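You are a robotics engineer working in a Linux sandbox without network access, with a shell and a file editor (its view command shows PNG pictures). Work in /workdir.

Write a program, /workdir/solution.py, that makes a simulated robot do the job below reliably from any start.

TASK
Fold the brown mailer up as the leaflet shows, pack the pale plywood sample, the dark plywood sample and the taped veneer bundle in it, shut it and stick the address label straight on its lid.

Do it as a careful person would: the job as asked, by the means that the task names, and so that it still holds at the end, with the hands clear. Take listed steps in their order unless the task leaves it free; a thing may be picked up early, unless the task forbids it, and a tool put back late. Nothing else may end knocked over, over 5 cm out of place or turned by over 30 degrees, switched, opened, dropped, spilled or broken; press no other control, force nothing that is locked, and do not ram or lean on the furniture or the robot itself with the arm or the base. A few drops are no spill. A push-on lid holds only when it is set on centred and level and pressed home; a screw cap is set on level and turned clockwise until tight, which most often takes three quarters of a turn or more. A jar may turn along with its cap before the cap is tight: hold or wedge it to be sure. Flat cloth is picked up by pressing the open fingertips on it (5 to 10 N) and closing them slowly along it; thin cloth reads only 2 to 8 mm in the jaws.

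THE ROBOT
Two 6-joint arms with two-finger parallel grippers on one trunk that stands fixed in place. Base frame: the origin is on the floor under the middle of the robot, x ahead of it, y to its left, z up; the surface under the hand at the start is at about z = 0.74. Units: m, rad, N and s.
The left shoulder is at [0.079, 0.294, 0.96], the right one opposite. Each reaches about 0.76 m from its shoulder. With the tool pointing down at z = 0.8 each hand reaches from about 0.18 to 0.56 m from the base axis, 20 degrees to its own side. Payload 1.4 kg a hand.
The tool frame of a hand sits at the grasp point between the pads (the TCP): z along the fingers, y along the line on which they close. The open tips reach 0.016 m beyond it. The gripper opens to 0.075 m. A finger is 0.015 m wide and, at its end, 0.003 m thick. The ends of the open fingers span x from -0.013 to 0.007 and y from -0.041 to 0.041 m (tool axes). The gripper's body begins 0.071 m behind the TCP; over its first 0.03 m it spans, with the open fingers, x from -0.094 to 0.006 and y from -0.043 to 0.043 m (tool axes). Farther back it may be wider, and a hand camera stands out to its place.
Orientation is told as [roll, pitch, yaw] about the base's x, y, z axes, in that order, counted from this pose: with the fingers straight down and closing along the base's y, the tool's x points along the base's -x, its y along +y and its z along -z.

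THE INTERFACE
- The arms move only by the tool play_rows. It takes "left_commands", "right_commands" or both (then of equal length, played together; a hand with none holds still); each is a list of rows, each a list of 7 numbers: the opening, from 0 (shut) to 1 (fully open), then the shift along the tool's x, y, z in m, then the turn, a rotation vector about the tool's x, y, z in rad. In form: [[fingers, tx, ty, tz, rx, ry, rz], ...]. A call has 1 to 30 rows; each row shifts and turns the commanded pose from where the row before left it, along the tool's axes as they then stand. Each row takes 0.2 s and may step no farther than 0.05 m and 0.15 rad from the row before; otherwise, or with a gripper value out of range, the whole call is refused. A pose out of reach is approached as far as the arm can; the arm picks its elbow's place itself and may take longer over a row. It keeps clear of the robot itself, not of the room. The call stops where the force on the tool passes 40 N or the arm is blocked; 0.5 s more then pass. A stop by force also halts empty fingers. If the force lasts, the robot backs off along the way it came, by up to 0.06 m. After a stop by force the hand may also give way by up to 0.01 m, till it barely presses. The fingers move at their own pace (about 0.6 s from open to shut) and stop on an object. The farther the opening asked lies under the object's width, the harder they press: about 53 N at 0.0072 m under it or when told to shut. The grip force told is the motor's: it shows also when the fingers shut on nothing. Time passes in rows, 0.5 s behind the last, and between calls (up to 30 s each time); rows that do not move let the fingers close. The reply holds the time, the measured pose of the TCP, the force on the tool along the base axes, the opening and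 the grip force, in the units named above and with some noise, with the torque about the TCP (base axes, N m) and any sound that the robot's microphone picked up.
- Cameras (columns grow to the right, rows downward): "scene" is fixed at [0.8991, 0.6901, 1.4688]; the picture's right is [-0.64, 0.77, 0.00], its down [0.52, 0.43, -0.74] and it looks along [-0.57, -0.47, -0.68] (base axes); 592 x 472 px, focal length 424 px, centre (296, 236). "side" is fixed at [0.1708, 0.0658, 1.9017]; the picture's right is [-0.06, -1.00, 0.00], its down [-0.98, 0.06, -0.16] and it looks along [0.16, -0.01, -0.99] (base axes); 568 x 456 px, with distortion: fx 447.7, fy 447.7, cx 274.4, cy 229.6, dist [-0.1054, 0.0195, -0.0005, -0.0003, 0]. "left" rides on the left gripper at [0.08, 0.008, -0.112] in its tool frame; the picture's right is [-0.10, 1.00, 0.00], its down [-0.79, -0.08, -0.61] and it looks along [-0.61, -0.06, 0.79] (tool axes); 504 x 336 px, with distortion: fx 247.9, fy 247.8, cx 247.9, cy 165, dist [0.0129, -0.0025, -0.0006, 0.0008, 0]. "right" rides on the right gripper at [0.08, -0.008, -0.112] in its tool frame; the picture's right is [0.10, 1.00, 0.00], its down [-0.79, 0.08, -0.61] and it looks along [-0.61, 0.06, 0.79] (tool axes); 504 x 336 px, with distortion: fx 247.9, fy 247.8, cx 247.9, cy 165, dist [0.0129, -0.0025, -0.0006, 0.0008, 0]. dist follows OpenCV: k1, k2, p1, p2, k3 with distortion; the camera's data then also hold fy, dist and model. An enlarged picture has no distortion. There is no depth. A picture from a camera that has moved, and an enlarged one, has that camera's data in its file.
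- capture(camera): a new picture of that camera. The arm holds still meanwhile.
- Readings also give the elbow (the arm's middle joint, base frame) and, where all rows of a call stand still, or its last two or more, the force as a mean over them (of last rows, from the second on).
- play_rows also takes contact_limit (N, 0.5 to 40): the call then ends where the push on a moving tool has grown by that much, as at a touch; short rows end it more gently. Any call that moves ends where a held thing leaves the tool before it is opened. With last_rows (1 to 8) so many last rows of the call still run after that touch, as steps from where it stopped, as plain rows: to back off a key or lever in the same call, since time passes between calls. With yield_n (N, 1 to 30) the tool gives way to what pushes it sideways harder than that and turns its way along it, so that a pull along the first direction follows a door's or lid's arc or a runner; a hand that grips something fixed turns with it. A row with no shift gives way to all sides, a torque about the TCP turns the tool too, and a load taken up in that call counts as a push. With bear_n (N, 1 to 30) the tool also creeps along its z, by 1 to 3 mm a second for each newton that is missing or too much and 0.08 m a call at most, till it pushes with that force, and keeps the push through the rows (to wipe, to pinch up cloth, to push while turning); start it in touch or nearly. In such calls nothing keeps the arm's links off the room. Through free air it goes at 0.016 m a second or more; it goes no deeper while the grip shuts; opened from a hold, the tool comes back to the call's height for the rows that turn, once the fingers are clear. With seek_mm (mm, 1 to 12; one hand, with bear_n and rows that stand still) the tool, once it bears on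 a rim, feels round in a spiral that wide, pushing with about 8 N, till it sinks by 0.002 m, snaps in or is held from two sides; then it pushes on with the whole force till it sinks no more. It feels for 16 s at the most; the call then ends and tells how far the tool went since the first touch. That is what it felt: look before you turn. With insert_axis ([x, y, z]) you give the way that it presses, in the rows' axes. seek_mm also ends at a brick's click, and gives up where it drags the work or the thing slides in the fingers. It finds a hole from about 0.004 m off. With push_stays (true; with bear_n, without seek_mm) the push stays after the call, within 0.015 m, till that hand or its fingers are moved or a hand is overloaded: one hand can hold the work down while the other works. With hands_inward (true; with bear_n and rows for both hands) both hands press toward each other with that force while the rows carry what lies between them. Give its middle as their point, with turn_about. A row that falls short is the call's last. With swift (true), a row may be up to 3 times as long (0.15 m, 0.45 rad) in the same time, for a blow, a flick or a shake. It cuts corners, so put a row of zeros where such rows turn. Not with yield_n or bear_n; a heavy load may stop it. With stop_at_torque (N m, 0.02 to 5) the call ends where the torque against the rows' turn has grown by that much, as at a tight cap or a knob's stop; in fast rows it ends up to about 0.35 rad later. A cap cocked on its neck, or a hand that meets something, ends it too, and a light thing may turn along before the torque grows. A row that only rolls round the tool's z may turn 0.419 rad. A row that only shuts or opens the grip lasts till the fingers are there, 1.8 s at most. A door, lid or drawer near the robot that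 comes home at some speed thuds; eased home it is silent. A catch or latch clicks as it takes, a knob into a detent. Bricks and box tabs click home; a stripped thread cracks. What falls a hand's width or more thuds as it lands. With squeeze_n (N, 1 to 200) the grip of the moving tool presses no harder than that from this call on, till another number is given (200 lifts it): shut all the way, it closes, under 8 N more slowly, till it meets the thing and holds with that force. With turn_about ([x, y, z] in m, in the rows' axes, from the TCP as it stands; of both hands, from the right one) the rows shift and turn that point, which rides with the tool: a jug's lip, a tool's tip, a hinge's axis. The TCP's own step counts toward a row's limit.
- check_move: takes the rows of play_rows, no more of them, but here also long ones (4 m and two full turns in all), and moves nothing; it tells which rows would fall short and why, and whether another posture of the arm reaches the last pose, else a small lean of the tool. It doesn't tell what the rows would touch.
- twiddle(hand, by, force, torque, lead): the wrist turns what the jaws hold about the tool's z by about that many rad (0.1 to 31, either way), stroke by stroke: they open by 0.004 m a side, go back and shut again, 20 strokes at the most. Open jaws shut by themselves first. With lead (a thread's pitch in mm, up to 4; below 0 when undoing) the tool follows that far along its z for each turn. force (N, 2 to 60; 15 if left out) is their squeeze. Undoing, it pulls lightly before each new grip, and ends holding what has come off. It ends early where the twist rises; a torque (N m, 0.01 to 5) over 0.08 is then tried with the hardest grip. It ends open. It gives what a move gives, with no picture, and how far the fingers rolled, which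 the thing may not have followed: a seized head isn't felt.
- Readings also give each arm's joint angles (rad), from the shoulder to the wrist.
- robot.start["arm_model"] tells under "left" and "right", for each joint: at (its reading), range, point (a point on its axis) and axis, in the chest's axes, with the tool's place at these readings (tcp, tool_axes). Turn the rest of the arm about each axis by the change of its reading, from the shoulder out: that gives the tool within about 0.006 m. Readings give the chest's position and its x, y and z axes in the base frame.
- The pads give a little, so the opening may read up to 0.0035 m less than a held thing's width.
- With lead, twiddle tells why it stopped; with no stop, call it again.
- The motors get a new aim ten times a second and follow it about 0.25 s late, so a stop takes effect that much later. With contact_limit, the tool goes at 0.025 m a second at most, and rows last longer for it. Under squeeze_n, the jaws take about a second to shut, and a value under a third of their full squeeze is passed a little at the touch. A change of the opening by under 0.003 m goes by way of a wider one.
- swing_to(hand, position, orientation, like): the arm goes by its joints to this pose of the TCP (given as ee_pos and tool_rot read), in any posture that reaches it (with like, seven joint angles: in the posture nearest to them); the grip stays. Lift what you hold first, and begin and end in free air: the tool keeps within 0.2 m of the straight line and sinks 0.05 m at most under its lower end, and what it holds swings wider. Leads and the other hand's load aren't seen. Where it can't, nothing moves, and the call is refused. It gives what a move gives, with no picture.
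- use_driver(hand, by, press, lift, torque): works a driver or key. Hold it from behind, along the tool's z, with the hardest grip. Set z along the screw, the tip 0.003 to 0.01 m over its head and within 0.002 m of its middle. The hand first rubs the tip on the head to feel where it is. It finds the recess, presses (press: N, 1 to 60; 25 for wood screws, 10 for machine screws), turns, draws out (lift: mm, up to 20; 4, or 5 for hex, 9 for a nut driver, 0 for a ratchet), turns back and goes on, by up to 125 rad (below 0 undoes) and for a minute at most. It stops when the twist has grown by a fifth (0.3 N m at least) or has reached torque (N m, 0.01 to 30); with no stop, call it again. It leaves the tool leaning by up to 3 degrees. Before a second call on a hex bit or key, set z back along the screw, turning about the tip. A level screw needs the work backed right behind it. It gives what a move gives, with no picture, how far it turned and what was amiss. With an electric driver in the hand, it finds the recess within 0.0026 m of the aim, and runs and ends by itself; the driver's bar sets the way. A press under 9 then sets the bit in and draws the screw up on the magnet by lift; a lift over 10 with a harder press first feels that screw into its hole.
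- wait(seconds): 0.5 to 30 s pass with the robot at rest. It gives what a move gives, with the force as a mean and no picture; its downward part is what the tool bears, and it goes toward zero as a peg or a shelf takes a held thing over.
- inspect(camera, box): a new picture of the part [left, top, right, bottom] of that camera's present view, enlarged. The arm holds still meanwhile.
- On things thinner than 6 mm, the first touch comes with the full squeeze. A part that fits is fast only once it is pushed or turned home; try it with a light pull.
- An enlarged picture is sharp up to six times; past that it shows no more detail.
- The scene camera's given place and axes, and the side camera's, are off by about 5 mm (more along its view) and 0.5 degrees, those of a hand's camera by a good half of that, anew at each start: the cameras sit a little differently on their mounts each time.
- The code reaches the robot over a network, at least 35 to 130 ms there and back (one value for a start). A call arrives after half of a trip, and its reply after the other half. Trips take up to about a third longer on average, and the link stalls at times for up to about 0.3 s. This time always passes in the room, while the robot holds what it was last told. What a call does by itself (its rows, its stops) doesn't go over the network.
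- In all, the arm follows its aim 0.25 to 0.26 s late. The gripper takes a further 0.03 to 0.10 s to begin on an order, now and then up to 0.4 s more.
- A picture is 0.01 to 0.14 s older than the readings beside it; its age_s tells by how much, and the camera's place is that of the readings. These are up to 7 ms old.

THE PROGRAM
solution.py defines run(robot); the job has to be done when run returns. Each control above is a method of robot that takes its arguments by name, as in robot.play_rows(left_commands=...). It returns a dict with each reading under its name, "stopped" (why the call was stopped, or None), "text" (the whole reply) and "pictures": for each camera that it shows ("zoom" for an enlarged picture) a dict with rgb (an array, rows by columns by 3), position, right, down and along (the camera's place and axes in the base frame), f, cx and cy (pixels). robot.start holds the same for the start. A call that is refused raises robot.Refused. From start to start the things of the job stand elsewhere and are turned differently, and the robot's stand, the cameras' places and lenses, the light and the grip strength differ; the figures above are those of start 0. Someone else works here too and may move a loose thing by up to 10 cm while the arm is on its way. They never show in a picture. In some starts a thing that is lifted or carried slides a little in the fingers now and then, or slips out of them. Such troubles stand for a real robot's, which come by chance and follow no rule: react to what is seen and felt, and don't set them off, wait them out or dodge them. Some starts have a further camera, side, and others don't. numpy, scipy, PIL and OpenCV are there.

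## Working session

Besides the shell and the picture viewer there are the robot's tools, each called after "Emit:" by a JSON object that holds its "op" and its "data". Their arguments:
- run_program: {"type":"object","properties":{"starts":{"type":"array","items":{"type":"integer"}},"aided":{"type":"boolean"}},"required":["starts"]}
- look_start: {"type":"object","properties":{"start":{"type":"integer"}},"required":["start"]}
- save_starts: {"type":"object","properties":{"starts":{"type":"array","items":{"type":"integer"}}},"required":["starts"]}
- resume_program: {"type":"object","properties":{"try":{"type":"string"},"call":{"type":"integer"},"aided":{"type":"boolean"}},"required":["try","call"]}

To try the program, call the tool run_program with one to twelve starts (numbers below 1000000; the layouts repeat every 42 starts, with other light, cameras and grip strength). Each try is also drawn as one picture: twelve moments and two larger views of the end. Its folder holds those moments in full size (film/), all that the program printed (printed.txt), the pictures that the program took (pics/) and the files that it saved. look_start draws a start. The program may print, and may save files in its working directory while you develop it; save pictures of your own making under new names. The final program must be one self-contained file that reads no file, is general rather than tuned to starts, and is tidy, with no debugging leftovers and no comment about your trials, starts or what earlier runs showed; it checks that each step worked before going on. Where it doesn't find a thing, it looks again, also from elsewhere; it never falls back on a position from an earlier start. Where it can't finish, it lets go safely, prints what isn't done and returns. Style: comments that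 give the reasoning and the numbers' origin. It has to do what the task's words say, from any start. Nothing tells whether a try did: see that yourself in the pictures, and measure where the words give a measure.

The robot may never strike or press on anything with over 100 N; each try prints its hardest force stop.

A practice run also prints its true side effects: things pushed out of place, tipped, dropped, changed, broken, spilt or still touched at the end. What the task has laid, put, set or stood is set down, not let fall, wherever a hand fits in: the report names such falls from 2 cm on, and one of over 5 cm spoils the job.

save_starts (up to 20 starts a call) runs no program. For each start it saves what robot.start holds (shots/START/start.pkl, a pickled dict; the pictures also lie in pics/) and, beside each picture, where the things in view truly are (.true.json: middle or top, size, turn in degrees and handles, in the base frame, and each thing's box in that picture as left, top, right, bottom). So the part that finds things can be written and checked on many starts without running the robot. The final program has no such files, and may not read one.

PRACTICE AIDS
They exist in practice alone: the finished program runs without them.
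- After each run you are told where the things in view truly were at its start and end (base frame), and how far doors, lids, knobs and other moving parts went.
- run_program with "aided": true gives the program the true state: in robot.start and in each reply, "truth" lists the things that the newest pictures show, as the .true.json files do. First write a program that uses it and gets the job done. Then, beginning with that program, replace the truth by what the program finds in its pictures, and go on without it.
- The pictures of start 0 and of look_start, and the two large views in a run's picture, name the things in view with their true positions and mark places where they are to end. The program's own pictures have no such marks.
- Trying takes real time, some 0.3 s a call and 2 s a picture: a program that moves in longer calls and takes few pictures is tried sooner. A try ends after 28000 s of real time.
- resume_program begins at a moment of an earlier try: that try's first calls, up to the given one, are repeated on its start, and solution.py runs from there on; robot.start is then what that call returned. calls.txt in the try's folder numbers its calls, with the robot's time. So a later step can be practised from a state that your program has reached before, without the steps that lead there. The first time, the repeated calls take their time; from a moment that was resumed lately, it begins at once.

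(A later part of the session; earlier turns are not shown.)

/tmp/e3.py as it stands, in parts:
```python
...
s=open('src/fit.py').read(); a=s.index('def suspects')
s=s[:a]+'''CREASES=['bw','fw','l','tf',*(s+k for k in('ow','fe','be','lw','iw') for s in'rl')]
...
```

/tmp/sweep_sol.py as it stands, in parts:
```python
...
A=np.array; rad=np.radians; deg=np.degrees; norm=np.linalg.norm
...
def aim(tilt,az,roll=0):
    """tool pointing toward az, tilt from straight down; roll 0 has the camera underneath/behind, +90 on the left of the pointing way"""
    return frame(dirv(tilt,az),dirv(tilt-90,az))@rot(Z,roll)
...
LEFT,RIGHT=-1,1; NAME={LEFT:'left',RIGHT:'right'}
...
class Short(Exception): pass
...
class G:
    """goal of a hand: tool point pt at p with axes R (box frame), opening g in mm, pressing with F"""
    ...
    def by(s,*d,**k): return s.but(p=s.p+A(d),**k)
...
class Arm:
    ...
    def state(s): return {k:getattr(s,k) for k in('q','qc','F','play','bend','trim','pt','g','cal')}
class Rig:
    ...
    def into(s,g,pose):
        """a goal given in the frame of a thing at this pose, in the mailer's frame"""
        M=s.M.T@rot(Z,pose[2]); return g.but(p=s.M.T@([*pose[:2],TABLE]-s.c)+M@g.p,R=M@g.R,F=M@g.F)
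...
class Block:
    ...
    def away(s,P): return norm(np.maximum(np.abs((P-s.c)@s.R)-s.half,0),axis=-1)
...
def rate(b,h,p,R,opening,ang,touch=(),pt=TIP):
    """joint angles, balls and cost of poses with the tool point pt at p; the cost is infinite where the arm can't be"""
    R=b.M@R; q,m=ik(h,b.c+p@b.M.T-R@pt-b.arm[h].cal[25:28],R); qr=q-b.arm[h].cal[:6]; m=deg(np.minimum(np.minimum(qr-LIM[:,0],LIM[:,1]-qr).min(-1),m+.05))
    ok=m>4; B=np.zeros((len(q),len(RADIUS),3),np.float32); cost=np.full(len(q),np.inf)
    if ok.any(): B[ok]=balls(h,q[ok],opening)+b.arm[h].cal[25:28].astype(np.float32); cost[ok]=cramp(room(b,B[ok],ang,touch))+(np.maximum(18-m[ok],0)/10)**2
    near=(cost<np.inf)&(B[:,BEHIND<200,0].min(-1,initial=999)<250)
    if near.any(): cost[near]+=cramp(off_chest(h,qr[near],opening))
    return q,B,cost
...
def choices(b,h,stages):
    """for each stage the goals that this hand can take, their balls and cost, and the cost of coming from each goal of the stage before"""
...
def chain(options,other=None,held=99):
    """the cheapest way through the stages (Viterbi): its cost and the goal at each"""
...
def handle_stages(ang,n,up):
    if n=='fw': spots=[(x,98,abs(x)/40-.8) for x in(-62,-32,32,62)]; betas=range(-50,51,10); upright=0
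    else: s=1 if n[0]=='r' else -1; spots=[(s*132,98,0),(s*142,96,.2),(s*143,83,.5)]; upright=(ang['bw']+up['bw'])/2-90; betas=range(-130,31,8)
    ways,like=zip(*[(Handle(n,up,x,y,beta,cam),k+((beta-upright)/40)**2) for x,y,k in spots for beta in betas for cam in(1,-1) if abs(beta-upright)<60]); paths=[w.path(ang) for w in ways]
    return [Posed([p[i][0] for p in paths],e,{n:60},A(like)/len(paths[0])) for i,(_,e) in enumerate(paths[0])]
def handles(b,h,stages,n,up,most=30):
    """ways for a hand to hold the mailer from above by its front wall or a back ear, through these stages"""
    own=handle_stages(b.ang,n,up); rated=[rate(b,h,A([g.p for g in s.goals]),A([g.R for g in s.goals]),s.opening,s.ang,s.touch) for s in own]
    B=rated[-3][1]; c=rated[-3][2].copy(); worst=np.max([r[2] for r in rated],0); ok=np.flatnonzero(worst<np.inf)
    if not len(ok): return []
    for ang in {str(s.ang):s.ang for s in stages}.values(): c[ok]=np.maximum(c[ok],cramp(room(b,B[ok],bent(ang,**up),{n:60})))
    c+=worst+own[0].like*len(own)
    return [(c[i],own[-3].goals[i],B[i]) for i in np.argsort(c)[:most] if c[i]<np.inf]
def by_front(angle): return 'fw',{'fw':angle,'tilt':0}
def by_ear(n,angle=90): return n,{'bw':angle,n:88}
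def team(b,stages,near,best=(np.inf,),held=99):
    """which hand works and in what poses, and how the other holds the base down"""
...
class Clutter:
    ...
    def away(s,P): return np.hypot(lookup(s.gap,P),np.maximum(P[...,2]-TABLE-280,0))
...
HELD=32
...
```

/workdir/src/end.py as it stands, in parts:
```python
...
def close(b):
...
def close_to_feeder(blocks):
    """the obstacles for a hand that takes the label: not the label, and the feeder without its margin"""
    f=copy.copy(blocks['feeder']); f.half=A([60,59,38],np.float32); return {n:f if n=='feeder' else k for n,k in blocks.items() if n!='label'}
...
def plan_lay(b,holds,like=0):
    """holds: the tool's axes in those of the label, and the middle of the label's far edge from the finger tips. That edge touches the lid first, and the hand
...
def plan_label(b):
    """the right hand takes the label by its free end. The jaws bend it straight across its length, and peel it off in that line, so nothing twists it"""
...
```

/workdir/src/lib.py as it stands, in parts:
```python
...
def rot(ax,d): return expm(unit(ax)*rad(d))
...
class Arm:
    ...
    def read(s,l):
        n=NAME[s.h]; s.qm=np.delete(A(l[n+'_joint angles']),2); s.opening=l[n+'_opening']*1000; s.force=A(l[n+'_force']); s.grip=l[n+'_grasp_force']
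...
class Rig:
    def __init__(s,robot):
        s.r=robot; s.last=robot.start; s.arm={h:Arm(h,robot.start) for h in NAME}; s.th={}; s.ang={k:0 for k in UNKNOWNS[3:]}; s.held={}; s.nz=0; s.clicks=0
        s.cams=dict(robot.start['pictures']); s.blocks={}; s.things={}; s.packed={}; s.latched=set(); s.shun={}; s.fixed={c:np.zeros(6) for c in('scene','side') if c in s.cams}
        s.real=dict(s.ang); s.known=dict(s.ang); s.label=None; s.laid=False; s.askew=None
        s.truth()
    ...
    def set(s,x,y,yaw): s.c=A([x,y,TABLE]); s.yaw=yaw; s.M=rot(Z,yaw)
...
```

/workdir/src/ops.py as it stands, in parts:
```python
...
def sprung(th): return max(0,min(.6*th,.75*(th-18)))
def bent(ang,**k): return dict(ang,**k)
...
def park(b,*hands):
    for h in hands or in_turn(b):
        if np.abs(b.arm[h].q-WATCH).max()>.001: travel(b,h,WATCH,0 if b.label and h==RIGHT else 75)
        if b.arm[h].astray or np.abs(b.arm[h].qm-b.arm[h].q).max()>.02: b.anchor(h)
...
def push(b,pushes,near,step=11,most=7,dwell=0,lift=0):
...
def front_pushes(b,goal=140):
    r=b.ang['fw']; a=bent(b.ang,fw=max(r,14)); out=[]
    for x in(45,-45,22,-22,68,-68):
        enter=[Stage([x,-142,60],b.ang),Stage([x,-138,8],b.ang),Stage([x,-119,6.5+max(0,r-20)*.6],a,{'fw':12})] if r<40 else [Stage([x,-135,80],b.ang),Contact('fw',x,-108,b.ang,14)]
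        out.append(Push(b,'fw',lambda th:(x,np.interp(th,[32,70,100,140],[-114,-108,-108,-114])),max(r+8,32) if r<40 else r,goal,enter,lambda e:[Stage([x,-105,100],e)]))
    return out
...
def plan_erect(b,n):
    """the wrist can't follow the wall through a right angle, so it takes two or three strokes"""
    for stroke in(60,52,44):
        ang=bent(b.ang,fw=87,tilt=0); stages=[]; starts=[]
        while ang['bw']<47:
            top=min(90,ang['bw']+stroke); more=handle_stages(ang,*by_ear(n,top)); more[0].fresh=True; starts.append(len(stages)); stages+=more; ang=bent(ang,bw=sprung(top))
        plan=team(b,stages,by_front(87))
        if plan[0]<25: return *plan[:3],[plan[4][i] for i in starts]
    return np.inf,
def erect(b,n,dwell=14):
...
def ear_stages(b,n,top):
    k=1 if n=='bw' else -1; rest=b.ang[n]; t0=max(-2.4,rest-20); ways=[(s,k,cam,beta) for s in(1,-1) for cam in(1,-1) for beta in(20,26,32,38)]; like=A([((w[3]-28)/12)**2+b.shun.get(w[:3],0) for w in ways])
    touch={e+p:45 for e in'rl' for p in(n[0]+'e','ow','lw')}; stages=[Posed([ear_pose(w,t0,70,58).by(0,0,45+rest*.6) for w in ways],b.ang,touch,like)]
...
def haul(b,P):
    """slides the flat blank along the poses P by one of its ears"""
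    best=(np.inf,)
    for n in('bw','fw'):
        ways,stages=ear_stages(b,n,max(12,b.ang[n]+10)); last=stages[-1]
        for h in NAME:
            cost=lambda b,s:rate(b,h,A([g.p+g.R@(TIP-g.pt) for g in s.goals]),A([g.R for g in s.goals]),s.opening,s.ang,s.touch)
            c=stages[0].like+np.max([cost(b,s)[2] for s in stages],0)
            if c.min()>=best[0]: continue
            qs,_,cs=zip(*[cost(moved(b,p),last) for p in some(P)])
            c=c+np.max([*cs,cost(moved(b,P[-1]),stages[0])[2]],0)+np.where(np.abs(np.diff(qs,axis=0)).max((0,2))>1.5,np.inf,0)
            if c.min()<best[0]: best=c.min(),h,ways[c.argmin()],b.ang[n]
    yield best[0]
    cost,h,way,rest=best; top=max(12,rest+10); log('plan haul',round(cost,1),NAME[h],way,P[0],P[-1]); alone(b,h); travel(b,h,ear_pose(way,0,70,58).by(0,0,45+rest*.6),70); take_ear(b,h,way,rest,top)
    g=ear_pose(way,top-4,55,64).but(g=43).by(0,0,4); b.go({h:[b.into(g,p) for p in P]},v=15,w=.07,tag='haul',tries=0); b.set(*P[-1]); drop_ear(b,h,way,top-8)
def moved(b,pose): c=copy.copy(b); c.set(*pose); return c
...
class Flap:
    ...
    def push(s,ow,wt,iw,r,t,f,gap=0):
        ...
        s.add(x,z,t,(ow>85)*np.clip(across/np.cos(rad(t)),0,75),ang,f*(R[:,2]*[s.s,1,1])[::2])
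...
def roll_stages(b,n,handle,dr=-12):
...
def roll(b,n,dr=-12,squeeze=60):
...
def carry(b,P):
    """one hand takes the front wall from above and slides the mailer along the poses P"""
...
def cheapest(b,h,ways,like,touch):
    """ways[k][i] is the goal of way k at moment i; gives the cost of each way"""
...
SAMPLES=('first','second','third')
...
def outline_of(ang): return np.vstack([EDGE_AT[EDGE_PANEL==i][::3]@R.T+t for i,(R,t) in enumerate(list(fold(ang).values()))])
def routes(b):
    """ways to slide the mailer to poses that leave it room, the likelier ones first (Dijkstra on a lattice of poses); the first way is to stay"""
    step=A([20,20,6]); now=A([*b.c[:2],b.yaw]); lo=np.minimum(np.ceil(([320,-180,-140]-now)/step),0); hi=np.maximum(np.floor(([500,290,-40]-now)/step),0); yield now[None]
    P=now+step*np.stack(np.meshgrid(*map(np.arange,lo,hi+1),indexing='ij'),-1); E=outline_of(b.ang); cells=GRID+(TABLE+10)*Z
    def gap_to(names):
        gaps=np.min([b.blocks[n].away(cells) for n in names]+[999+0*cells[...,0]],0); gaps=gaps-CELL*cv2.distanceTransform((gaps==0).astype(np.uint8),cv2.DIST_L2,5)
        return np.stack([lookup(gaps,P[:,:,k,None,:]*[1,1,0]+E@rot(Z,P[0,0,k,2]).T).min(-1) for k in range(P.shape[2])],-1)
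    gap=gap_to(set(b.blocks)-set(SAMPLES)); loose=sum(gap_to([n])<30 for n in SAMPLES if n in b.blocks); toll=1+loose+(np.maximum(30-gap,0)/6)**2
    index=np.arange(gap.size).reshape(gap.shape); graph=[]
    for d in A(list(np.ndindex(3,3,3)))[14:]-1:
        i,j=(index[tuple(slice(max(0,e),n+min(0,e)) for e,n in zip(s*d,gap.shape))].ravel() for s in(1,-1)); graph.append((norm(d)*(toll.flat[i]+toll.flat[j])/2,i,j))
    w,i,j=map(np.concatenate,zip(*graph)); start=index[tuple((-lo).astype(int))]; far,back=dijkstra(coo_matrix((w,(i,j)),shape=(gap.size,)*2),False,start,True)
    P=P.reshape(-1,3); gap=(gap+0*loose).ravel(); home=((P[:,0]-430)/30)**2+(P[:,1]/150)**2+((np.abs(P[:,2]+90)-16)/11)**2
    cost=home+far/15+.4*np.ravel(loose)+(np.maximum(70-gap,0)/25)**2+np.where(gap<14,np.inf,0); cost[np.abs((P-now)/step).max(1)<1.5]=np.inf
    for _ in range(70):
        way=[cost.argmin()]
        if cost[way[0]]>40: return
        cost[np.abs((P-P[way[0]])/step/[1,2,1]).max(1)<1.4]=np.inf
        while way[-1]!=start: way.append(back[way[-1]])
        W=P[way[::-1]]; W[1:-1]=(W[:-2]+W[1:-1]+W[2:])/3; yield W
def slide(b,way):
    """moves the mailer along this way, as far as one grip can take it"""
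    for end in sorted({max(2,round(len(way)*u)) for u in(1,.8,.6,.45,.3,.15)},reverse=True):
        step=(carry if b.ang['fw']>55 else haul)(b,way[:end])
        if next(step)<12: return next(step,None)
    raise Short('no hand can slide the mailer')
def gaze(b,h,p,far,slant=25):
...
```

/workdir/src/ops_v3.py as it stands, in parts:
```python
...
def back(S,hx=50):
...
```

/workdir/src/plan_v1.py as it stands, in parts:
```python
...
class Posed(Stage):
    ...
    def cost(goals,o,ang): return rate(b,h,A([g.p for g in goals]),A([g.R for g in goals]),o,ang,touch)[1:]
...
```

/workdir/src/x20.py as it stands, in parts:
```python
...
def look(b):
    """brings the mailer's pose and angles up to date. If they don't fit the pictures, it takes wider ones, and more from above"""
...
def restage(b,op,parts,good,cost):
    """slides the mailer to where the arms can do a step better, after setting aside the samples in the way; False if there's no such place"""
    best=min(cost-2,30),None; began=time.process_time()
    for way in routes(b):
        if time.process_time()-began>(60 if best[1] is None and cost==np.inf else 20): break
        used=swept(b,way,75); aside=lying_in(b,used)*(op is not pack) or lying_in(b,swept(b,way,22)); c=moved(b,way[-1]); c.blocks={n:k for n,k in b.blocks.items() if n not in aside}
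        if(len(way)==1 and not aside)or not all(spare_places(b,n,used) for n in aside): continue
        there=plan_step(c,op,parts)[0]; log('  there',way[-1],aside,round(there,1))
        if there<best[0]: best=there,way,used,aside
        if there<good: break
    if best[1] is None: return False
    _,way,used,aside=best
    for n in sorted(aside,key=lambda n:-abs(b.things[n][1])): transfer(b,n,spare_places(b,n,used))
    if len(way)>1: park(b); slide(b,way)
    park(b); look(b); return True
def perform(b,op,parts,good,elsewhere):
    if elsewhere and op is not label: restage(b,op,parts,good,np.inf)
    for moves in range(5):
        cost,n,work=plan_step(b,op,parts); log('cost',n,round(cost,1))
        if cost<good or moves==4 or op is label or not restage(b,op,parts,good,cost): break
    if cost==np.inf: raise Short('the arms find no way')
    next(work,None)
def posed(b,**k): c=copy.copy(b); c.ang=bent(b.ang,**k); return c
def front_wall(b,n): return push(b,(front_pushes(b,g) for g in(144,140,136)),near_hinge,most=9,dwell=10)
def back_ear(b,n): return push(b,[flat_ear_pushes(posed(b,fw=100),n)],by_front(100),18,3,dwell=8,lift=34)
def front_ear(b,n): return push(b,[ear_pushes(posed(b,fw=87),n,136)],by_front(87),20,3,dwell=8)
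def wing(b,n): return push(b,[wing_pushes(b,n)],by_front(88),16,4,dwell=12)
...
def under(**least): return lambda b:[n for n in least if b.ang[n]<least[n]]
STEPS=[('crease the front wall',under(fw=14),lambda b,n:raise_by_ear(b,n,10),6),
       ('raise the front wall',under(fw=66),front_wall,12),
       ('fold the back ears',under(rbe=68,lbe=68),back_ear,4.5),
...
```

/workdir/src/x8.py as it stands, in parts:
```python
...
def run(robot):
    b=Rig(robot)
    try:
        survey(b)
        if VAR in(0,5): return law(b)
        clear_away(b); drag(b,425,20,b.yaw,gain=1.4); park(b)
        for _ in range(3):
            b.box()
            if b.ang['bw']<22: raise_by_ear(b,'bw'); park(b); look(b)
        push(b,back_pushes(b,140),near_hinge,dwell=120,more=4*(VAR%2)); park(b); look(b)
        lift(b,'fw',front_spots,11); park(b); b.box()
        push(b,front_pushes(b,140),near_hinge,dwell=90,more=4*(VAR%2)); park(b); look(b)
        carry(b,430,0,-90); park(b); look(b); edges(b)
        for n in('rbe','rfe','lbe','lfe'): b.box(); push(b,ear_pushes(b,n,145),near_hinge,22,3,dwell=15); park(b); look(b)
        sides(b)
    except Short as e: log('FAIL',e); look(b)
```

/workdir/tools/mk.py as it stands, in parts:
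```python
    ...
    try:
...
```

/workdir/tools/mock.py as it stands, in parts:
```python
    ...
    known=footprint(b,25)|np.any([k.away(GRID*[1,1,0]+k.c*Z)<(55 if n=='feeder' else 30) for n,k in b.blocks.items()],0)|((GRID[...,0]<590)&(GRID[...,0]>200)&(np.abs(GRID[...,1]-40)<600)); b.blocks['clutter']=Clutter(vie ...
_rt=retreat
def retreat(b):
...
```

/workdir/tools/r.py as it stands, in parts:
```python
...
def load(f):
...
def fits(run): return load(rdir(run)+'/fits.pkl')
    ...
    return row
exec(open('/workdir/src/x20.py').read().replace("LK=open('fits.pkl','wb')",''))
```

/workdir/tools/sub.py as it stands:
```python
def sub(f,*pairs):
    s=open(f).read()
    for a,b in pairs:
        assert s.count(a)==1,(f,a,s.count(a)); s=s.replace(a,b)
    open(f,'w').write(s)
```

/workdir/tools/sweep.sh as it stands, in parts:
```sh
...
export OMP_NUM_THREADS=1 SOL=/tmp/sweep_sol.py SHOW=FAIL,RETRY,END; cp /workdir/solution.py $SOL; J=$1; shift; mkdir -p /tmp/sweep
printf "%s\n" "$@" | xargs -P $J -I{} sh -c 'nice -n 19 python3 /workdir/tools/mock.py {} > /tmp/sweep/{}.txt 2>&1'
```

```bash
cd /workdir; export OMP_NUM_THREADS=1; cat > /tmp/e.py <<'E'
exec(open('tools/sub.py').read())
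sub('src/ops.py',
('''    """the wrist can't follow the wall through a right angle, so it takes two or three strokes"""
    for stroke in(60,52,44):
        ang=bent(b.ang,fw=87,tilt=0); stages=[]; starts=[]
        while ang['bw']<47:
            top=min(90,ang['bw']+stroke); more=handle_stages(ang,*by_ear(n,top)); more[0].fresh=True; starts.append(len(stages)); stages+=more; ang=bent(ang,bw=sprung(top))
        plan=team(b,stages,by_front(87))
        if plan[0]<25: return *plan[:3],[plan[4][i] for i in starts]
    return np.inf,''',
'''    """the wrist can't follow the wall through a right angle, so it takes two or three strokes. Where even that fails,
    a part of the way will do for now: the raised lid takes less room, so the mailer can then be slid farther out"""
    for stroke,last,toll in((60,90,0),(52,90,0),(44,90,0),(48,82,8),(60,70,16),(60,58,20),(46,46,24)):
        ang=bent(b.ang,fw=87,tilt=0); stages=[]; starts=[]; top=0
        if sprung(last)<ang['bw']+10: break
        while top<last-7:
            top=min(last,ang['bw']+stroke); more=handle_stages(ang,*by_ear(n,top)); more[0].fresh=True; starts.append(len(stages)); stages+=more; ang=bent(ang,bw=sprung(top))
        plan=team(b,stages,by_front(87))
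        if plan[0]<25: return plan[0]+toll,*plan[1:3],[plan[4][i] for i in starts]
    return np.inf,'''),
("lo=np.minimum(np.ceil(([320,-180,-140]-now)/step),0)","lo=np.minimum(np.ceil(([280,-180,-140]-now)/step),0)"),
("""    def gap_to(names):
        gaps""","""    def gap_to(names,below):
        gaps"""),
("P[:,:,k,None,:]*[1,1,0]+E@rot(Z,P[0,0,k,2]).T)","P[:,:,k,None,:]*[1,1,0]+E[E[:,2]<below]@rot(Z,P[0,0,k,2]).T)"),
("gap=gap_to(set(b.blocks)-set(SAMPLES)); loose=sum(gap_to([n])<30 for n in SAMPLES if n in b.blocks);","gap=np.minimum(gap_to(['clutter'],999),gap_to(['feeder','label'],110)); loose=sum(gap_to([n],45)<30 for n in SAMPLES if n in b.blocks);"))
sub('src/x20.py',("if cost<good or moves==4","if cost<good or moves==4"),
("('raise the front wall',under(fw=66),front_wall,12),","('raise the front wall',lambda b:['fw']*(b.ang['fw']<(79 if b.pushes<2 else 66)),front_wall,12),"),
("def front_wall(b,n): return push(b,(front_pushes(b,g) for g in(144,140,136)),near_hinge,most=9,dwell=10)",
"""def front_wall(b,n):
    work=push(b,(front_pushes(b,g) for g in(144,140,136)),near_hinge,most=9,dwell=10); yield next(work)
    next(work,None); b.pushes+=1"""))
sub('src/lib.py',("s.askew=None","s.askew=None; s.pushes=0"))
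sub('tools/mock.py',("_rt=retreat","""_sv=survey
def survey(b):
    _sv(b)
    if os.environ.get('FROM'):
        l=pickle.load(open(glob.glob(f"/workdir/runs/{os.environ['FROM']}_start{s0}/fits.pkl")[0],'rb')); b.set(*l['pose']); c=b.blocks['clutter']; c.gap=l['clutter'].astype(np.float32); c.table=l['table']
_rt=retreat"""))
E
python3 /tmp/e.py; grep -n "pushes" src/x20.py; python3 tools/mk.py x20; for s in 277 278; do (FROM=070 SHOW=FAIL,RETRY,END,cost,plan\ haul,plan\ carry,plan\ erect timeout 550 python3 tools/mock.py $s > /tmp/o$s.txt 2>&1 &) ; done; sleep 200; for s in 277 278; do cut -c1-110 /tmp/o$s.txt | tr '\n' ';'; echo; done; tail -15 tools/mock.py
```

```text
95:    work=push(b,(front_pushes(b,g) for g in(144,140,136)),near_hinge,most=9,dwell=10); yield next(work)
96:    next(work,None); b.pushes+=1
97:def back_ear(b,n): return push(b,[flat_ear_pushes(posed(b,fw=100),n)],by_front(100),18,3,dwell=8,lift=34)
98:def front_ear(b,n): return push(b,[ear_pushes(posed(b,fw=87),n,136)],by_front(87),20,3,dwell=8)
99:def wing(b,n): return push(b,[wing_pushes(b,n)],by_front(88),16,4,dwell=12)
116:       ('raise the front wall',lambda b:['fw']*(b.ang['fw']<(79 if b.pushes<2 else 66)),front_wall,12),
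start 277 time 294 cpu 19;cost fw inf;plan haul 0.7 left (1, 1, -1, 20) [276.9 231.7 -39.6] [ 356.9  251.7 -135.6];cost fw 3.8;cost fw 8.7;cost rbe 1.4;cost lbe inf;plan carry 0.3 -1 [-30.  -64.1  42.9] [ 0.2  0.1 -1. ] [ 356.9  251.7 -135.6] [296.9 171.7 -99.6];cost lbe inf;plan carry 2.3 -1 [-30.  -64.1  42.9] [ 0.5  0.1 -0.9] [296.9 171.7 -99.6] [296.9 151.7 -93.6];cost lbe inf;RETRY no hand can slide the mailer;FAIL ['STEP fold the back ears 220.0\n'];;
start 278 time 1210 cpu 191;cost fw 9.1;plan haul 0.0 left (-1, 1, -1, 26) [310.3 -39.7 -75.4] [310.3 -79.7 -69.4];cost fw 6.3;cost fw inf;plan haul 0.1 left (1, 1, -1, 32) [310.3 -79.7 -69.4] [ 350.3   80.3 -129.4];cost fw 9.6;cost rbe 3.2;cost lbe 16.2;plan carry 0.8 -1 [-30.  -64.1  42.9] [ 0.3  0.1 -0.9] [ 350.3   80.3 -129.4] [ 330.3    0.3 -105.4];cost lbe 0.2;cost rbe 28.2;plan carry 3.9 1 [-30.  -64.1  42.9] [ 0.2  0.1 -1. ] [ 330.3    0.3 -105.4] [297.  -33.1 -93.4];cost lbe inf;plan carry 3.9 1 [-30.  -64.1  42.9] [ 0.2  0.1 -1. ] [297.  -33.1 -93.4] [ 297.     6.9 -105.4];cost lbe inf;plan carry 1.5 -1 [-30.  -64.1  42.9] [ 0.3  0.1 -0.9] [ 297.     6.9 -105.4] [ 377.    86.9 -135.4];cost rbe 19.2;plan erect 19.2 right [rbe/132,98/-50/1, rbe/142,96/-42/1] hold fw/-62,98/10/1;cost lbe inf;plan carry 0.0 -1 [-30.  -63.7  42.9] [ 0.   0.1 -1. ] [ 377.    86.9 -135.4] [ 357.   286.9 -111.4];cost lbe 9.0;plan erect 9.0 left [lbe/-142,96/-58/-1] hold fw/32,98/40/1;cost lfe 2.8;cost rfe 4.8;cost low inf;plan carry 0.0 -1 [-30.  -63.7  42.9] [ 0.   0.1 -1. ] [ 357.   286.9 -111.4] [ 397.   -13.1 -123.4];cost low 1.2;cost row inf;plan carry 0.0 -1 [-30.  -63.7  42.9] [ 0.   0.1 -1. ] [ 397.   -13.1 -123.4] [377.  -73.1 -69.4];cost row 0.9;cost low inf;plan carry 0.0 -1 [-30.  -63.7  42.9] [ 0.   0.1 -1. ] [377.  -73.1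 -69.4] [ 397.   -13.1 -123.4];cost low 5.0;cost row inf;plan carry 0.0 -1 [ 30.  -63.7  42.9] [ 0.   0.1 -1. ] [ 397.   -13.1 -123.4] [ 417.   -13.1 -105.4];cost row 3.6;cost second 0.8;cost third 0.8;cost first 1.4;cost rlw 2.4;cost llw 3.2;cost tf 3.4;cost l 2.6;cost label 0;END None [1, 1, 1, 1, 2, 1, 1, 1, 1, 1, 1, 1, 1, 1, 1, 1, 1, 1, 1] 191;;
def retreat(b):
    if not os.path.exists('state.pkl'): pickle.dump({k:v for k,v in b.__dict__.items() if k not in('r','last','cams')},open('state.pkl','wb'))
    if os.environ.get('STOP','1')=='1': raise KeyboardInterrupt
    _rt(b)
if os.path.exists('state.pkl'): os.remove('state.pkl')
label_on=lambda b,p,*a:(A(p),1); seek=lambda *a:0; snap=lambda *a:None; find_label=lambda v:(0,0); fit_label=lambda v,p:(B.things['label'],1)
_rd=Arm.read
def _r(s,l): _rd(s,l); s.opening=47 if abs(s.opening-40)<.1 else s.opening
Arm.read=_r; _i=Rig.__init__
def _init(s,r): global B; B=s; _i(s,r)
Rig.__init__=_init
m=Mock(); t0=time.time()
try: run(m)
except KeyboardInterrupt: log('FAIL',[l for l in open('log.txt') if l.startswith('STEP')][-1:])
print('start',s0,'time',round(m.t),'cpu',round(time.time()-t0)); print(''.join(l[:170].rstrip()+'\n' for l in open('log.txt') if l.startswith(tuple(os.environ.get('SHOW','FAIL,RETRY,END,plan,transfer,label').split(',')))))
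```

```bash
cd /workdir; export OMP_NUM_THREADS=1; cat > /tmp/e.py <<'E'
exec(open('tools/sub.py').read())
sub('src/ops.py',
("""    for n in('bw','fw'):
        ways,stages=ear_stages(b,n,max(12,b.ang[n]+10)); last=stages[-1]
""","""    for n in(n for n,most in(('bw',20),('fw',55)) if b.ang[n]<most):
        ways,stages=ear_stages(b,n,max(12,b.ang[n]+10)); last=stages[-1]; folded=A([np.inf if b.ang['rl'[s<0]+n[0]+'e']>15 else 0 for s,*_ in ways])
"""),
("c=stages[0].like+np.max(","c=folded+stages[0].like+np.max("),
("""        step=(carry if b.ang['fw']>55 else haul)(b,way[:end])
        if next(step)<12: return next(step,None)
    raise Short('no hand can slide the mailer')""","""        for step in[carry(b,way[:end])]*int(b.ang['fw']>55)+[haul(b,way[:end])]*int(b.ang['bw']<20):
            if next(step)<12: next(step,None); return way[end-1:]
    raise Short('no hand can slide the mailer')"""))
sub('src/x20.py',("""    if len(way)>1: park(b); slide(b,way)
    park(b); look(b); return True""","""    for _ in range(3):
        park(b)
        if len(way)>1: way=slide(b,way); park(b)
        look(b)
        if len(way)<3 or np.abs(way[0]-[*b.c[:2],b.yaw]).max()>20: break
        way[0]=*b.c[:2],b.yaw
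    return True"""))
E
python3 /tmp/e.py; python3 tools/mk.py x20; for s in 277 29; do (FROM=$([ $s = 277 ] && echo 070) SHOW=FAIL,RETRY,END,cost,plan\ haul,plan\ carry,plan\ erect timeout 550 python3 tools/mock.py $s > /tmp/o$s.txt 2>&1 &) ; done; sleep 5; while pgrep -f mock.py >/dev/null; do sleep 3; done; for s in 277 29; do cut -c1-110 /tmp/o$s.txt | sed 's/\[[^]]*\] \[[^]]*\] \(\[[^]]*\] \[[^]]*\]\)$/\1/' | tr '\n' ';'; echo; done
```

```text
start 277 time 647 cpu 122;cost fw inf;plan haul 0.7 left (1, 1, -1, 20) [276.9 231.7 -39.6] [ 356.9  251.7 -135.6];cost fw 3.8;cost fw 8.7;cost rbe 1.4;cost lbe inf;plan carry 0.3 -1 [ 356.9  251.7 -135.6] [296.9 171.7 -99.6];plan haul 0.4 left (-1, 1, -1, 20) [296.9 171.7 -99.6] [316.9  71.7 -75.6];cost lbe 0.7;cost lbe 27.8;plan erect 27.8 left [lbe/-132,98/-66/-1] hold fw/32,98/30/1;cost lbe 23.3;plan erect 23.3 left [lbe/-132,98/-50/-1] hold fw/32,98/30/1;cost lbe inf;plan carry 0.0 -1 [316.9  71.7 -75.6] [336.9 151.7 -99.6];cost lbe 20.2;plan erect 20.2 left [lbe/-132,98/-58/-1, lbe/-142,96/-42/-1] hold fw/32,98/40/1;cost lfe 1.3;cost rfe 3.1;cost low 0.8;cost row inf;plan carry 0.0 -1 [336.9 151.7 -99.6] [356.9 131.7 -81.6];cost row 1.2;cost low inf;RETRY the arms find no way;FAIL ['STEP roll the sides in 646.6\n'];;
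start 29 time 958 cpu 55;cost fw inf;plan haul 3.1 right (1, 1, 1, 20) [ 262.   95. -110.] [ 422.   55. -116.];cost fw 1.2;cost fw 5.6;cost rbe 4.3;cost lbe inf;plan carry 0.0 -1 [ 422.   55. -116.] [382.  55. -98.];cost lbe 4.2;cost rbe 13.7;plan carry 0.0 -1 [382.  55. -98.] [ 422.   75. -110.];cost rbe 7.6;plan erect 7.6 right [rbe/142,96/-90/1, rbe/132,98/-58/1] hold fw/-32,98/40/-1;cost lfe 1.5;cost rfe 3.1;cost low 2.5;cost row inf;plan carry 0.0 -1 [ 422.   75. -110.] [322. 195. -68.];cost row 0.2;cost low inf;plan carry 0.0 -1 [322. 195. -68.] [442.  35. -98.];cost low 3.4;cost row inf;plan carry 0.0 -1 [442.  35. -98.] [422. 175. -74.];cost row 2.1;cost first 0.8;cost second 0.8;cost third 3.1;cost llw 1.0;cost rlw 1.3;cost tf 2.6;cost l inf;RETRY the arms find no way;FAIL ['STEP shut the lid 958.2\n'];;
```

```bash
cd /workdir; export OMP_NUM_THREADS=1; cat > /tmp/p.py <<'E'
exec(open('/workdir/tools/r.py').read())
b=state(277); print({k:round(v) for k,v in b.ang.items() if abs(v)>2}); full=dict(b.blocks)
for n in SAMPLES: del b.blocks[n]
E=outline_of(b.ang); t=time.time()
for yaw in range(-150,-30,12):
    o=f'{yaw:5} '
    for y in(320,240,160,80,0,-80):
        for x in range(460,250,-10):
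            P=A([x,y,TABLE+10.])+E*[1,1,0]@rot(Z,yaw).T
            if min(b.blocks['clutter'].away(P).min(),b.blocks['feeder'].away(P[E[:,2]<110]).min())>14: break
        else: o+=' '*14; continue
        c=moved(b,(x,y,yaw)); o+=f' {x}:{next(roll(c,"l")):3.0f}/{next(roll(c,"r")):3.0f}  '
    print(o,flush=True)
print(time.time()-t)
b=state(29); print(b.c,b.yaw); c=posed(b,l=90,tf=90); print(next(close(b)),plan_label(c)[0])
for p in[(430,90,-105),(430,-40,-105),(400,-60,-75),(400,0,-90),(380,60,-130),(380,0,-50),(460,0,-90)]: print(p,plan_label(moved(c,p))[0])
E
python3 /tmp/p.py; grep there /tmp/m_start29/log.txt | tail -5;  grep there /tmp/m_start277/log.txt | tail -5
```

```text
{'fw': 87, 'bw': 38, 'rfe': 82, 'rbe': 87, 'row': 26, 'lfe': 82, 'lbe': 87, 'low': 26}
 -150  390:inf/inf   390:inf/inf   400:inf/inf   400:inf/inf                              
 -138  390:inf/inf   390:inf/inf   400:inf/inf   380:inf/inf                              
 -126  370:inf/inf   380:inf/inf   360:inf/inf   340:inf/inf   330:inf/inf                
 -114  360:inf/inf   360:inf/inf   350:inf/inf   310:inf/inf   300:inf/inf                
 -102  350:inf/inf   360:inf/inf   360:inf/inf   280:inf/inf   270:inf/inf   310:inf/inf  
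  -90  360:inf/inf   360:inf/  6   370:inf/  5   270:inf/inf                              
  -78  350:inf/inf   360:inf/inf   360:inf/inf   350:inf/inf                              
  -66  360:inf/inf   360:inf/inf   360:inf/inf   310:inf/inf                              
  -54  360:inf/inf   370:inf/inf   360:inf/inf   280:inf/inf   270:inf/inf                
  -42  380:inf/inf   390:inf/inf   390:inf/inf   270:inf/inf                              
4.739562034606934
[422. 175. 740.] -74.0
2.118777350086624 inf
(430, 90, -105) inf
(430, -40, -105) inf
(400, -60, -75) inf
(400, 0, -90) inf
(380, 60, -130) inf
(380, 0, -50) inf
(460, 0, -90) inf
  there [ 422.   15. -128.] [] inf
  there [462. -85. -80.] [] inf
  there [ 482.  -85. -110.] [] inf
  there [ 382.  155. -116.] [] inf
  there [422. 275. -86.] [] inf
  there [ 296.9  191.7 -129.6] [] inf
  there [ 296.9  251.7 -129.6] [] inf
  there [ 296.9   31.7 -129.6] [] inf
  there [ 296.9 -108.3  -93.6] ['third'] inf
  there [296.9 111.7 -51.6] [] inf
```

```bash
cd /workdir; export OMP_NUM_THREADS=1; cat > /tmp/p.py <<'E'
exec(open('/workdir/tools/r.py').read())
b=state(29); b=posed(b,l=90,tf=90); print(b.things['label'])
b.blocks=close_to_feeder(b.blocks); L=HELD+LABEL[1]; slopes=(*SLOPES,60,68)
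for roll in(90,-90):
  for az in range(-80,81,10):
    R=rot(Z,az)@aim(90,90,roll); o=[]
    for slope in slopes:
        g=G([0,-HELD,LABEL_Z-TABLE],rot(X,-slope)@R,max(28,slope-22)); a=rad(max(slope,25)); peel=L*A([0,1-np.cos(a),np.sin(a)])
        w=[b.into(e,b.things['label']) for e in(g.by(*-35*R[:,2]),g,g.by(*.4*peel,g=0),g.by(*peel+35*Z,g=0))]
        o.append(''.join('x' if cheapest(b,RIGHT,[[e]],[0],[{'feeder':20}])[0]==np.inf else '.' for e in w))
    print(roll,az,*o,round(plan_lay(moved(b,(430,60,-100)),[(R,L*Y)])[0],1))
E
python3 /tmp/p.py
```

```text
[ 322. -273. -112.]
90 -80 xxxx xxxx xxxx xxxx xxxx xxxx xxxx xxxx inf
90 -70 xxxx xxxx xxxx xxxx xxxx xxxx xxxx xxxx inf
90 -60 xxxx xxxx xxxx xxxx xxxx xxxx xxxx xxxx inf
90 -50 xxxx xxxx xxxx xxxx xxxx xxxx xxxx xxxx inf
90 -40 xxxx xxxx xxxx xxxx xxxx xxxx xxxx xxxx inf
90 -30 xxxx xxxx xxxx xxxx xxxx xxxx xxxx xxxx inf
90 -20 xxxx xxxx xxxx xxxx xxxx xxxx xxxx xxxx inf
90 -10 xxxx xxxx xxxx xxxx xxxx xxxx xxxx xxxx inf
90 0 xxxx xxxx xxxx xxxx xxxx xxxx xxxx xxx. inf
90 10 xxxx xxxx xxxx xxxx xxx. xxx. xx.. xx.. inf
90 20 xxxx xxxx xxxx xxxx xxx. xxx. xxx. xx.. inf
90 30 xxxx xxxx xxxx xxxx xxx. xxx. xxx. xx.. inf
90 40 xxxx xxxx xxxx xxxx xxxx xxx. xxx. xxx. inf
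90 50 xxxx xxxx xxxx xxxx xxxx xxx. xxx. xxx. inf
90 60 xxxx xxxx xxxx xxxx xxxx xxx. xxx. xx.. inf
90 70 xxxx xxxx xxxx xxxx xxx. xxx. xxx. xxx. inf
90 80 xxxx xxxx xxxx xxxx xxx. xxx. xxx. xxx. inf
-90 -80 xxxx xxxx xxxx xxxx xxxx xxxx xxxx xxxx inf
-90 -70 xxxx xxxx xxxx xxxx xxxx xxxx xxxx xxxx inf
-90 -60 xxxx xxxx xxxx xxxx x.xx x.xx x.xx xxxx inf
-90 -50 xxxx xxxx xxxx xxxx x... ...x ...x ...x inf
-90 -40 xxxx xxxx xxxx xxx. xx.. x... .... .... inf
-90 -30 xxxx xxxx xxxx xxx. xxx. xx.. x... .... inf
-90 -20 xxxx xxxx xxxx xxx. xxx. xx.. x... x... inf
-90 -10 xxxx xxxx xxxx xxx. xxx. xxx. xx.. x... 6.1
-90 0 xxxx xxxx xxxx xxxx xxx. xxx. xx.. x... 4.5
-90 10 xxxx xxxx xxxx xxxx xxx. xxx. xx.. x... 4.7
-90 20 xxxx xxxx xxxx xxxx xxx. xxx. xx.. x... 4.2
-90 30 xxxx xxxx xxxx xxxx xxx. xxx. xx.. x... 4.6
-90 40 xxxx xxxx xxxx xxxx xxx. xxx. xx.. xx.. 5.7
-90 50 xxxx xxxx xxxx xxxx xxx. xxx. xxx. xx.. 9.0
-90 60 xxxx xxxx xxxx xxxx xxx. xxx. xxx. xx.. inf
-90 70 xxxx xxxx xxxx xxxx xxxx xxxx xxxx xxxx inf
-90 80 xxxx xxxx xxxx xxxx xxxx xxxx xxxx xxxx inf
```

```bash
cd /workdir; export OMP_NUM_THREADS=1; cat > /tmp/e.py <<'E'
exec(open('tools/sub.py').read())
sub('src/end.py',("for e in(g.by(*-35*R[:,2]),g,","for e in(g.by(*-35*(R if slope<60 else g.R)[:,2]),g,"))
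sub('src/ops.py',("""    for _ in range(70):
        way=[cost.argmin()]
        if cost[way[0]]>40: return
        cost[np.abs((P-P[way[0]])/step/[1,2,1]).max(1)<1.4]=np.inf
        while way[-1]!=start: way.append(back[way[-1]])
        W=P[way[::-1]]; W[1:-1]=(W[:-2]+W[1:-1]+W[2:])/3; yield W""","""    for alike in(1.4,.5):
        left=cost.copy()
        while left.min()<40:
            way=[left.argmin()]; cost[way[0]]=np.inf; left[np.abs((P-P[way[0]])/step/[1,2,1]).max(1)<alike]=np.inf
            while way[-1]!=start: way.append(back[way[-1]])
            W=P[way[::-1]]; W[1:-1]=(W[:-2]+W[1:-1]+W[2:])/3; yield W"""))
E
python3 /tmp/e.py; python3 tools/mk.py x20; for s in 277 29; do (FROM=$([ $s = 277 ] && echo 070) SHOW=FAIL,RETRY,END,cost,plan\ haul,plan\ carry,plan\ erect,plan\ label timeout 550 python3 tools/mock.py $s > /tmp/o$s.txt 2>&1 &) ; done; sleep 5; while pgrep -f mock.py >/dev/null; do sleep 3; done; for s in 277 29; do cut -c1-110 /tmp/o$s.txt | sed 's/\[[^]]*\] \[[^]]*\] \(\[[^]]*\] \[[^]]*\]\)$/\1/' | (head -1; tail -22) | tr '\n' ';'; echo; done; tail -n 22 /tmp/o277.txt | cut -c1-100 | tr '\n' ';'; tail -n 8 /tmp/o29.txt
```

```text
start 277 time 647 cpu 172;
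start 29 time 1064 cpu 45;
cost lbe inf;plan carry 0.3 -1 [-30.  -64.1  42.9] [ 0.2  0.1 -1. ] [ 356.9  251.7 -135.6] [296.9 171.7 -99.6];plan haul 0.4 left (-1, 1, -1, 20) [296.9 171.7 -99.6] [316.9  71.7 -75.6];cost lbe 0.7;cost lbe 27.8;plan erect 27.8 left [lbe/-132,98/-66/-1] hold fw/32,98/30/1;cost lbe 23.3;plan erect 23.3 left [lbe/-132,98/-50/-1] hold fw/32,98/30/1;cost lbe inf;plan carry 0.0 -1 [ 30.  -63.7  42.9] [ 0.   0.1 -1. ] [316.9  71.7 -75.6] [336.9 151.7 -99.6];cost lbe 20.2;plan erect 20.2 left [lbe/-132,98/-58/-1, lbe/-142,96/-42/-1] hold fw/32,98/40/1;cost lfe 1.3;cost rfe 3.1;cost low 0.8;cost row inf;plan carry 0.0 -1 [ 30.  -63.7  42.9] [ 0.   0.1 -1. ] [336.9 151.7 -99.6] [356.9 131.7 -81.6];cost row 1.2;cost low inf;RETRY the arms find no way;FAIL ['STEP roll the sides in 646.6\n'];;cost llw 1.0
cost rlw 1.3
cost tf 2.6
cost l 6.0
cost label 0
plan label 12.0 [ 0.2  0.3 -0.9] [ 0.   0.7 -0.7] [ 0.  0. -1.]
END None [1, 1, 1, 1, 1, 1, 1, 1, 1, 1, 1, 1, 1, 1, 1, 1, 1, 1, 1] 45
```

```bash
cd /workdir; f(){ grep -n -B$3 -A$4 -m$5 "$2" runs/070_start$1/log.txt | grep -vE "anchor|   q " | cut -d- -f2- | cut -c1-170; echo ----; }; f 281 "force on" 4 3 1; f 283 "force on" 5 3 1; f 286 "force on" 5 3 1; f 287 "force on" 4 4 1;  f 287 "thud" 3 2 1; f 282 "out of reach" 4 4 1; f 288 "out of reach" 4 4 1
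```

```text
held 135.9 L[-338 97 4] d[1 0 -1] F[-1 0 2] o48 R[397 243 295] d[0 1 -3] F[-1 -1 0] o75 
down 144.8 L[-416 111 12] d[-4 1 7] F[2 -3 1] o48 
up 147.5 L[-416 112 113] d[-5 3 14] F[0 0 -2] o58 
plan rake 37.52127535612399 left [-0. -1.  0.]
43:   !! stopped in row 7 (left hand): the force on the tool passed its limit at 40 N (the readings are from after the stop); the commanded pose is now the measured one
rake 162.6 L[265 62 6] d[-1 1 0] F[-1 0 1] 
----
off 159.5 L[105 63 21] d[0 1 -3] F[3 4 -3] o62 box[-11 -2 10]0/3 tilt=3
ANG 166.9 q0.94 [344.  29. -85.]   err[ 0.   6.5 -0.6] 
cost fw 4.3
plan ear fw 4.3 right (1, -1, 1, 38) 50 hold [-22.  -22.    4.5] [ 0.  0. -1.] 56
hold 182.2 L[-22 -22 5] d[0 0 1] F[-2 0 21] o56 box[6 -1 1]1/0 rbe=1 tilt=0
50:   !! stopped in row 1 (left hand): the force on the tool passed its limit at 40 N (the readings are from after the stop); the commanded pose is now the measured one
shut 192.7 R[122 -92 6] d[0 0 0] F[0 0 0] o55 box[5 -1 2]0/0 
----
ANG 94.9 q0.95 [360. -38. -83.]   err[ 2.6 -2.7  0.4] 
STEP crease the front wall 94.9
cost fw 4.6
plan ear fw 4.6 left (-1, -1, -1, 38) 60 hold [ 0.  22.   4.5] [ 0.  0. -1.] 56
hold 111.2 R[-1 21 7] d[-1 -1 2] F[3 -3 22] o56 box[-3 -2 1]0/0 
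36:   !! stopped in row 2 (left hand): the force on the tool passed its limit at 40 N (the readings are from after the stop); the commanded pose is now the measured one
 120.8 L[-122 -94 7] d[0 0 0] F[0 0 0] o63 box[-2 -2 2]0/0 
----
seek third [618.4 297.7  36.2] 0.92
at 133.4 L[-300 240 20] d[2 5 14] F[1 2 0] o72 
held 135.8 L[-301 240 17] d[0 4 11] F[-1 -4 2] o47 R[286 -165 300] d[1 -1 -1] F[0 0 0] o75 
down 143.1 L[-598 57 18] d[1 1 12] F[0 -3 13] o47 
43:   !! stopped in row 1 (left hand): the force on the tool passed its limit at 40 N (the readings are from after the stop); the commanded pose is now the measured one
 145.7 L[-597 53 4] d[0 0 0] F[1 0 0] o58 
----
bend 208.6 L[-118 -53 13] d[5 11 2] F[0 2 -1] o54 box[12 17 3]1/1 fw=2 lfe=12 low=11
open 209.9 L[-117 -54 11] d[3 8 -1] F[-1 2 -1] o62 box[13 15 3]1/1 fw=-2 lfe=6 low=3
off 211.1 L[-122 -55 29] d[1 7 -2] F[0 3 -2] o62 box[9 14 15]0/4 lfe=4 low=1 tilt=4
71:   !! heard: thud
ANG 217.5 q0.96 [396. 167. -75.] lfe=2  err[-4.2  5.9  0.2] 
cost fw 9.6
----
peel 1244.8 R[293 153 143] d[1 1 1] F[0 0 -2] 
hover 1250.6 R[20 -2 154] d[0 0 -1] F[3 0 -1] 
SHEET [ 3.5  3.2 -1.  -2.2 -0.2 -0.1  7.5] 0.94
plan lay 5.7 1 [ 16.5 -27.1  69.9]
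444:   !! right hand out of reach, approached as far as the arm can: row 1 (row 1: the arm would meet the other arm; short by 0.004 m and 0.0 rad)
 1259.0 R[16 2 167] d[0 -2 29] F[-1 0 0] 
RETRY short
----
SHEET [-0.2  0.8  1.1 -1.6  0.2 -0.3 12. ] 1.0
plan lay 4.4 5 [ 20.2 -24.4  69.7]
arc 1258.3 R[17 -25 75] d[-5 -2 6] F[0 1 0] 
hold 1269.5 L[18 30 67] d[-2 0 -1] F[0 0 10] o40 box[-2 -12 1]1/0 
468:   !! right hand out of reach, approached as far as the arm can: row 11 (row 11: the arm would meet the other arm; short by 0.003 m and 0.0 rad)
off 1273.7 R[20 -52 73] d[-1 12 -1] F[1 0 0] o10 
RETRY short
   !! right hand out of reach, approached as far as the arm can: row 2 (row 2: the arm would meet the other arm; short by 0.009 m and 0.0 rad)
----
```

```bash
cd /workdir; export OMP_NUM_THREADS=1; grep there /tmp/m_start277/log.txt | tail -400 | grep -cE "\[ ?3[57]6" ; cat > /tmp/p.py <<'E'
exec(open('/workdir/tools/r.py').read())
b=state(277); print(b.things)
for n in SAMPLES: del b.blocks[n]
for p in[(357,232,-87.6),(357,232,-93.6),(357,152,-93.6),(357,172,-87.6),(357,232,-99.6),(357,232,-81.6),(357,100,-105)]:
  c=moved(b,p); o=''
  for n in 'rl':
    other='rl'[n=='r']; handle=by_ear(other+'be'); stages=roll_stages(c,n,handle); h=RIGHT if n=='r' else LEFT; op=choices(c,h,stages); hs=handles(c,-h,stages,*handle); hs2=handles(c,-h,stages,*by_ear(other+'be',84))
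    o+=f" | {n} hand {op and round(chain(op)[0],1)} handles {len(hs)} {len(hs2)} {[int((rate(c,-h,A([g.p for g in s.goals]),A([g.R for g in s.goals]),s.opening,s.ang,s.touch)[2]<np.inf).sum()) for s in handle_stages(c.ang,*handle)]} tot {next(roll(c,n)):.0f}"
  print(p,o)
E
python3 /tmp/p.py
```

```text
68
{'first': array([ 331.,  592., -117.]), 'second': array([196., 486., -12.]), 'third': array([ 380., -410.,   60.]), 'label': array([ 502., -124.,  -98.])}
(357, 232, -87.6)  | r hand 1.7 handles 0 1 [18, 19, 20, 16, 5, 4, 23] tot inf | l hand 5.0 handles 0 0 [6, 5, 12, 18, 5, 7, 12] tot inf
(357, 232, -93.6)  | r hand inf handles 1 4 [18, 19, 20, 18, 5, 7, 24] tot inf | l hand 3.1 handles 0 0 [6, 6, 13, 18, 5, 8, 14] tot inf
(357, 152, -93.6)  | r hand inf handles 1 4 [18, 19, 20, 17, 5, 7, 24] tot inf | l hand 3.0 handles 0 0 [12, 13, 20, 18, 5, 4, 17] tot inf
(357, 172, -87.6)  | r hand 1.7 handles 0 2 [19, 19, 20, 16, 5, 4, 23] tot inf | l hand 8.0 handles 0 0 [9, 10, 18, 18, 5, 7, 16] tot inf
(357, 232, -99.6)  | r hand inf handles 3 6 [17, 19, 20, 18, 5, 11, 24] tot inf | l hand 6.4 handles 0 0 [17, 14, 22, 20, 5, 6, 22] tot inf
(357, 232, -81.6)  | r hand 2.6 handles 0 1 [19, 19, 20, 16, 4, 3, 21] tot inf | l hand inf handles 0 0 [4, 4, 12, 16, 5, 11, 11] tot inf
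(357, 100, -105)  | r hand None handles 2 6 [16, 19, 20, 18, 5, 13, 24] tot inf | l hand 2.0 handles 0 0 [25, 22, 23, 19, 5, 4, 28] tot inf
```

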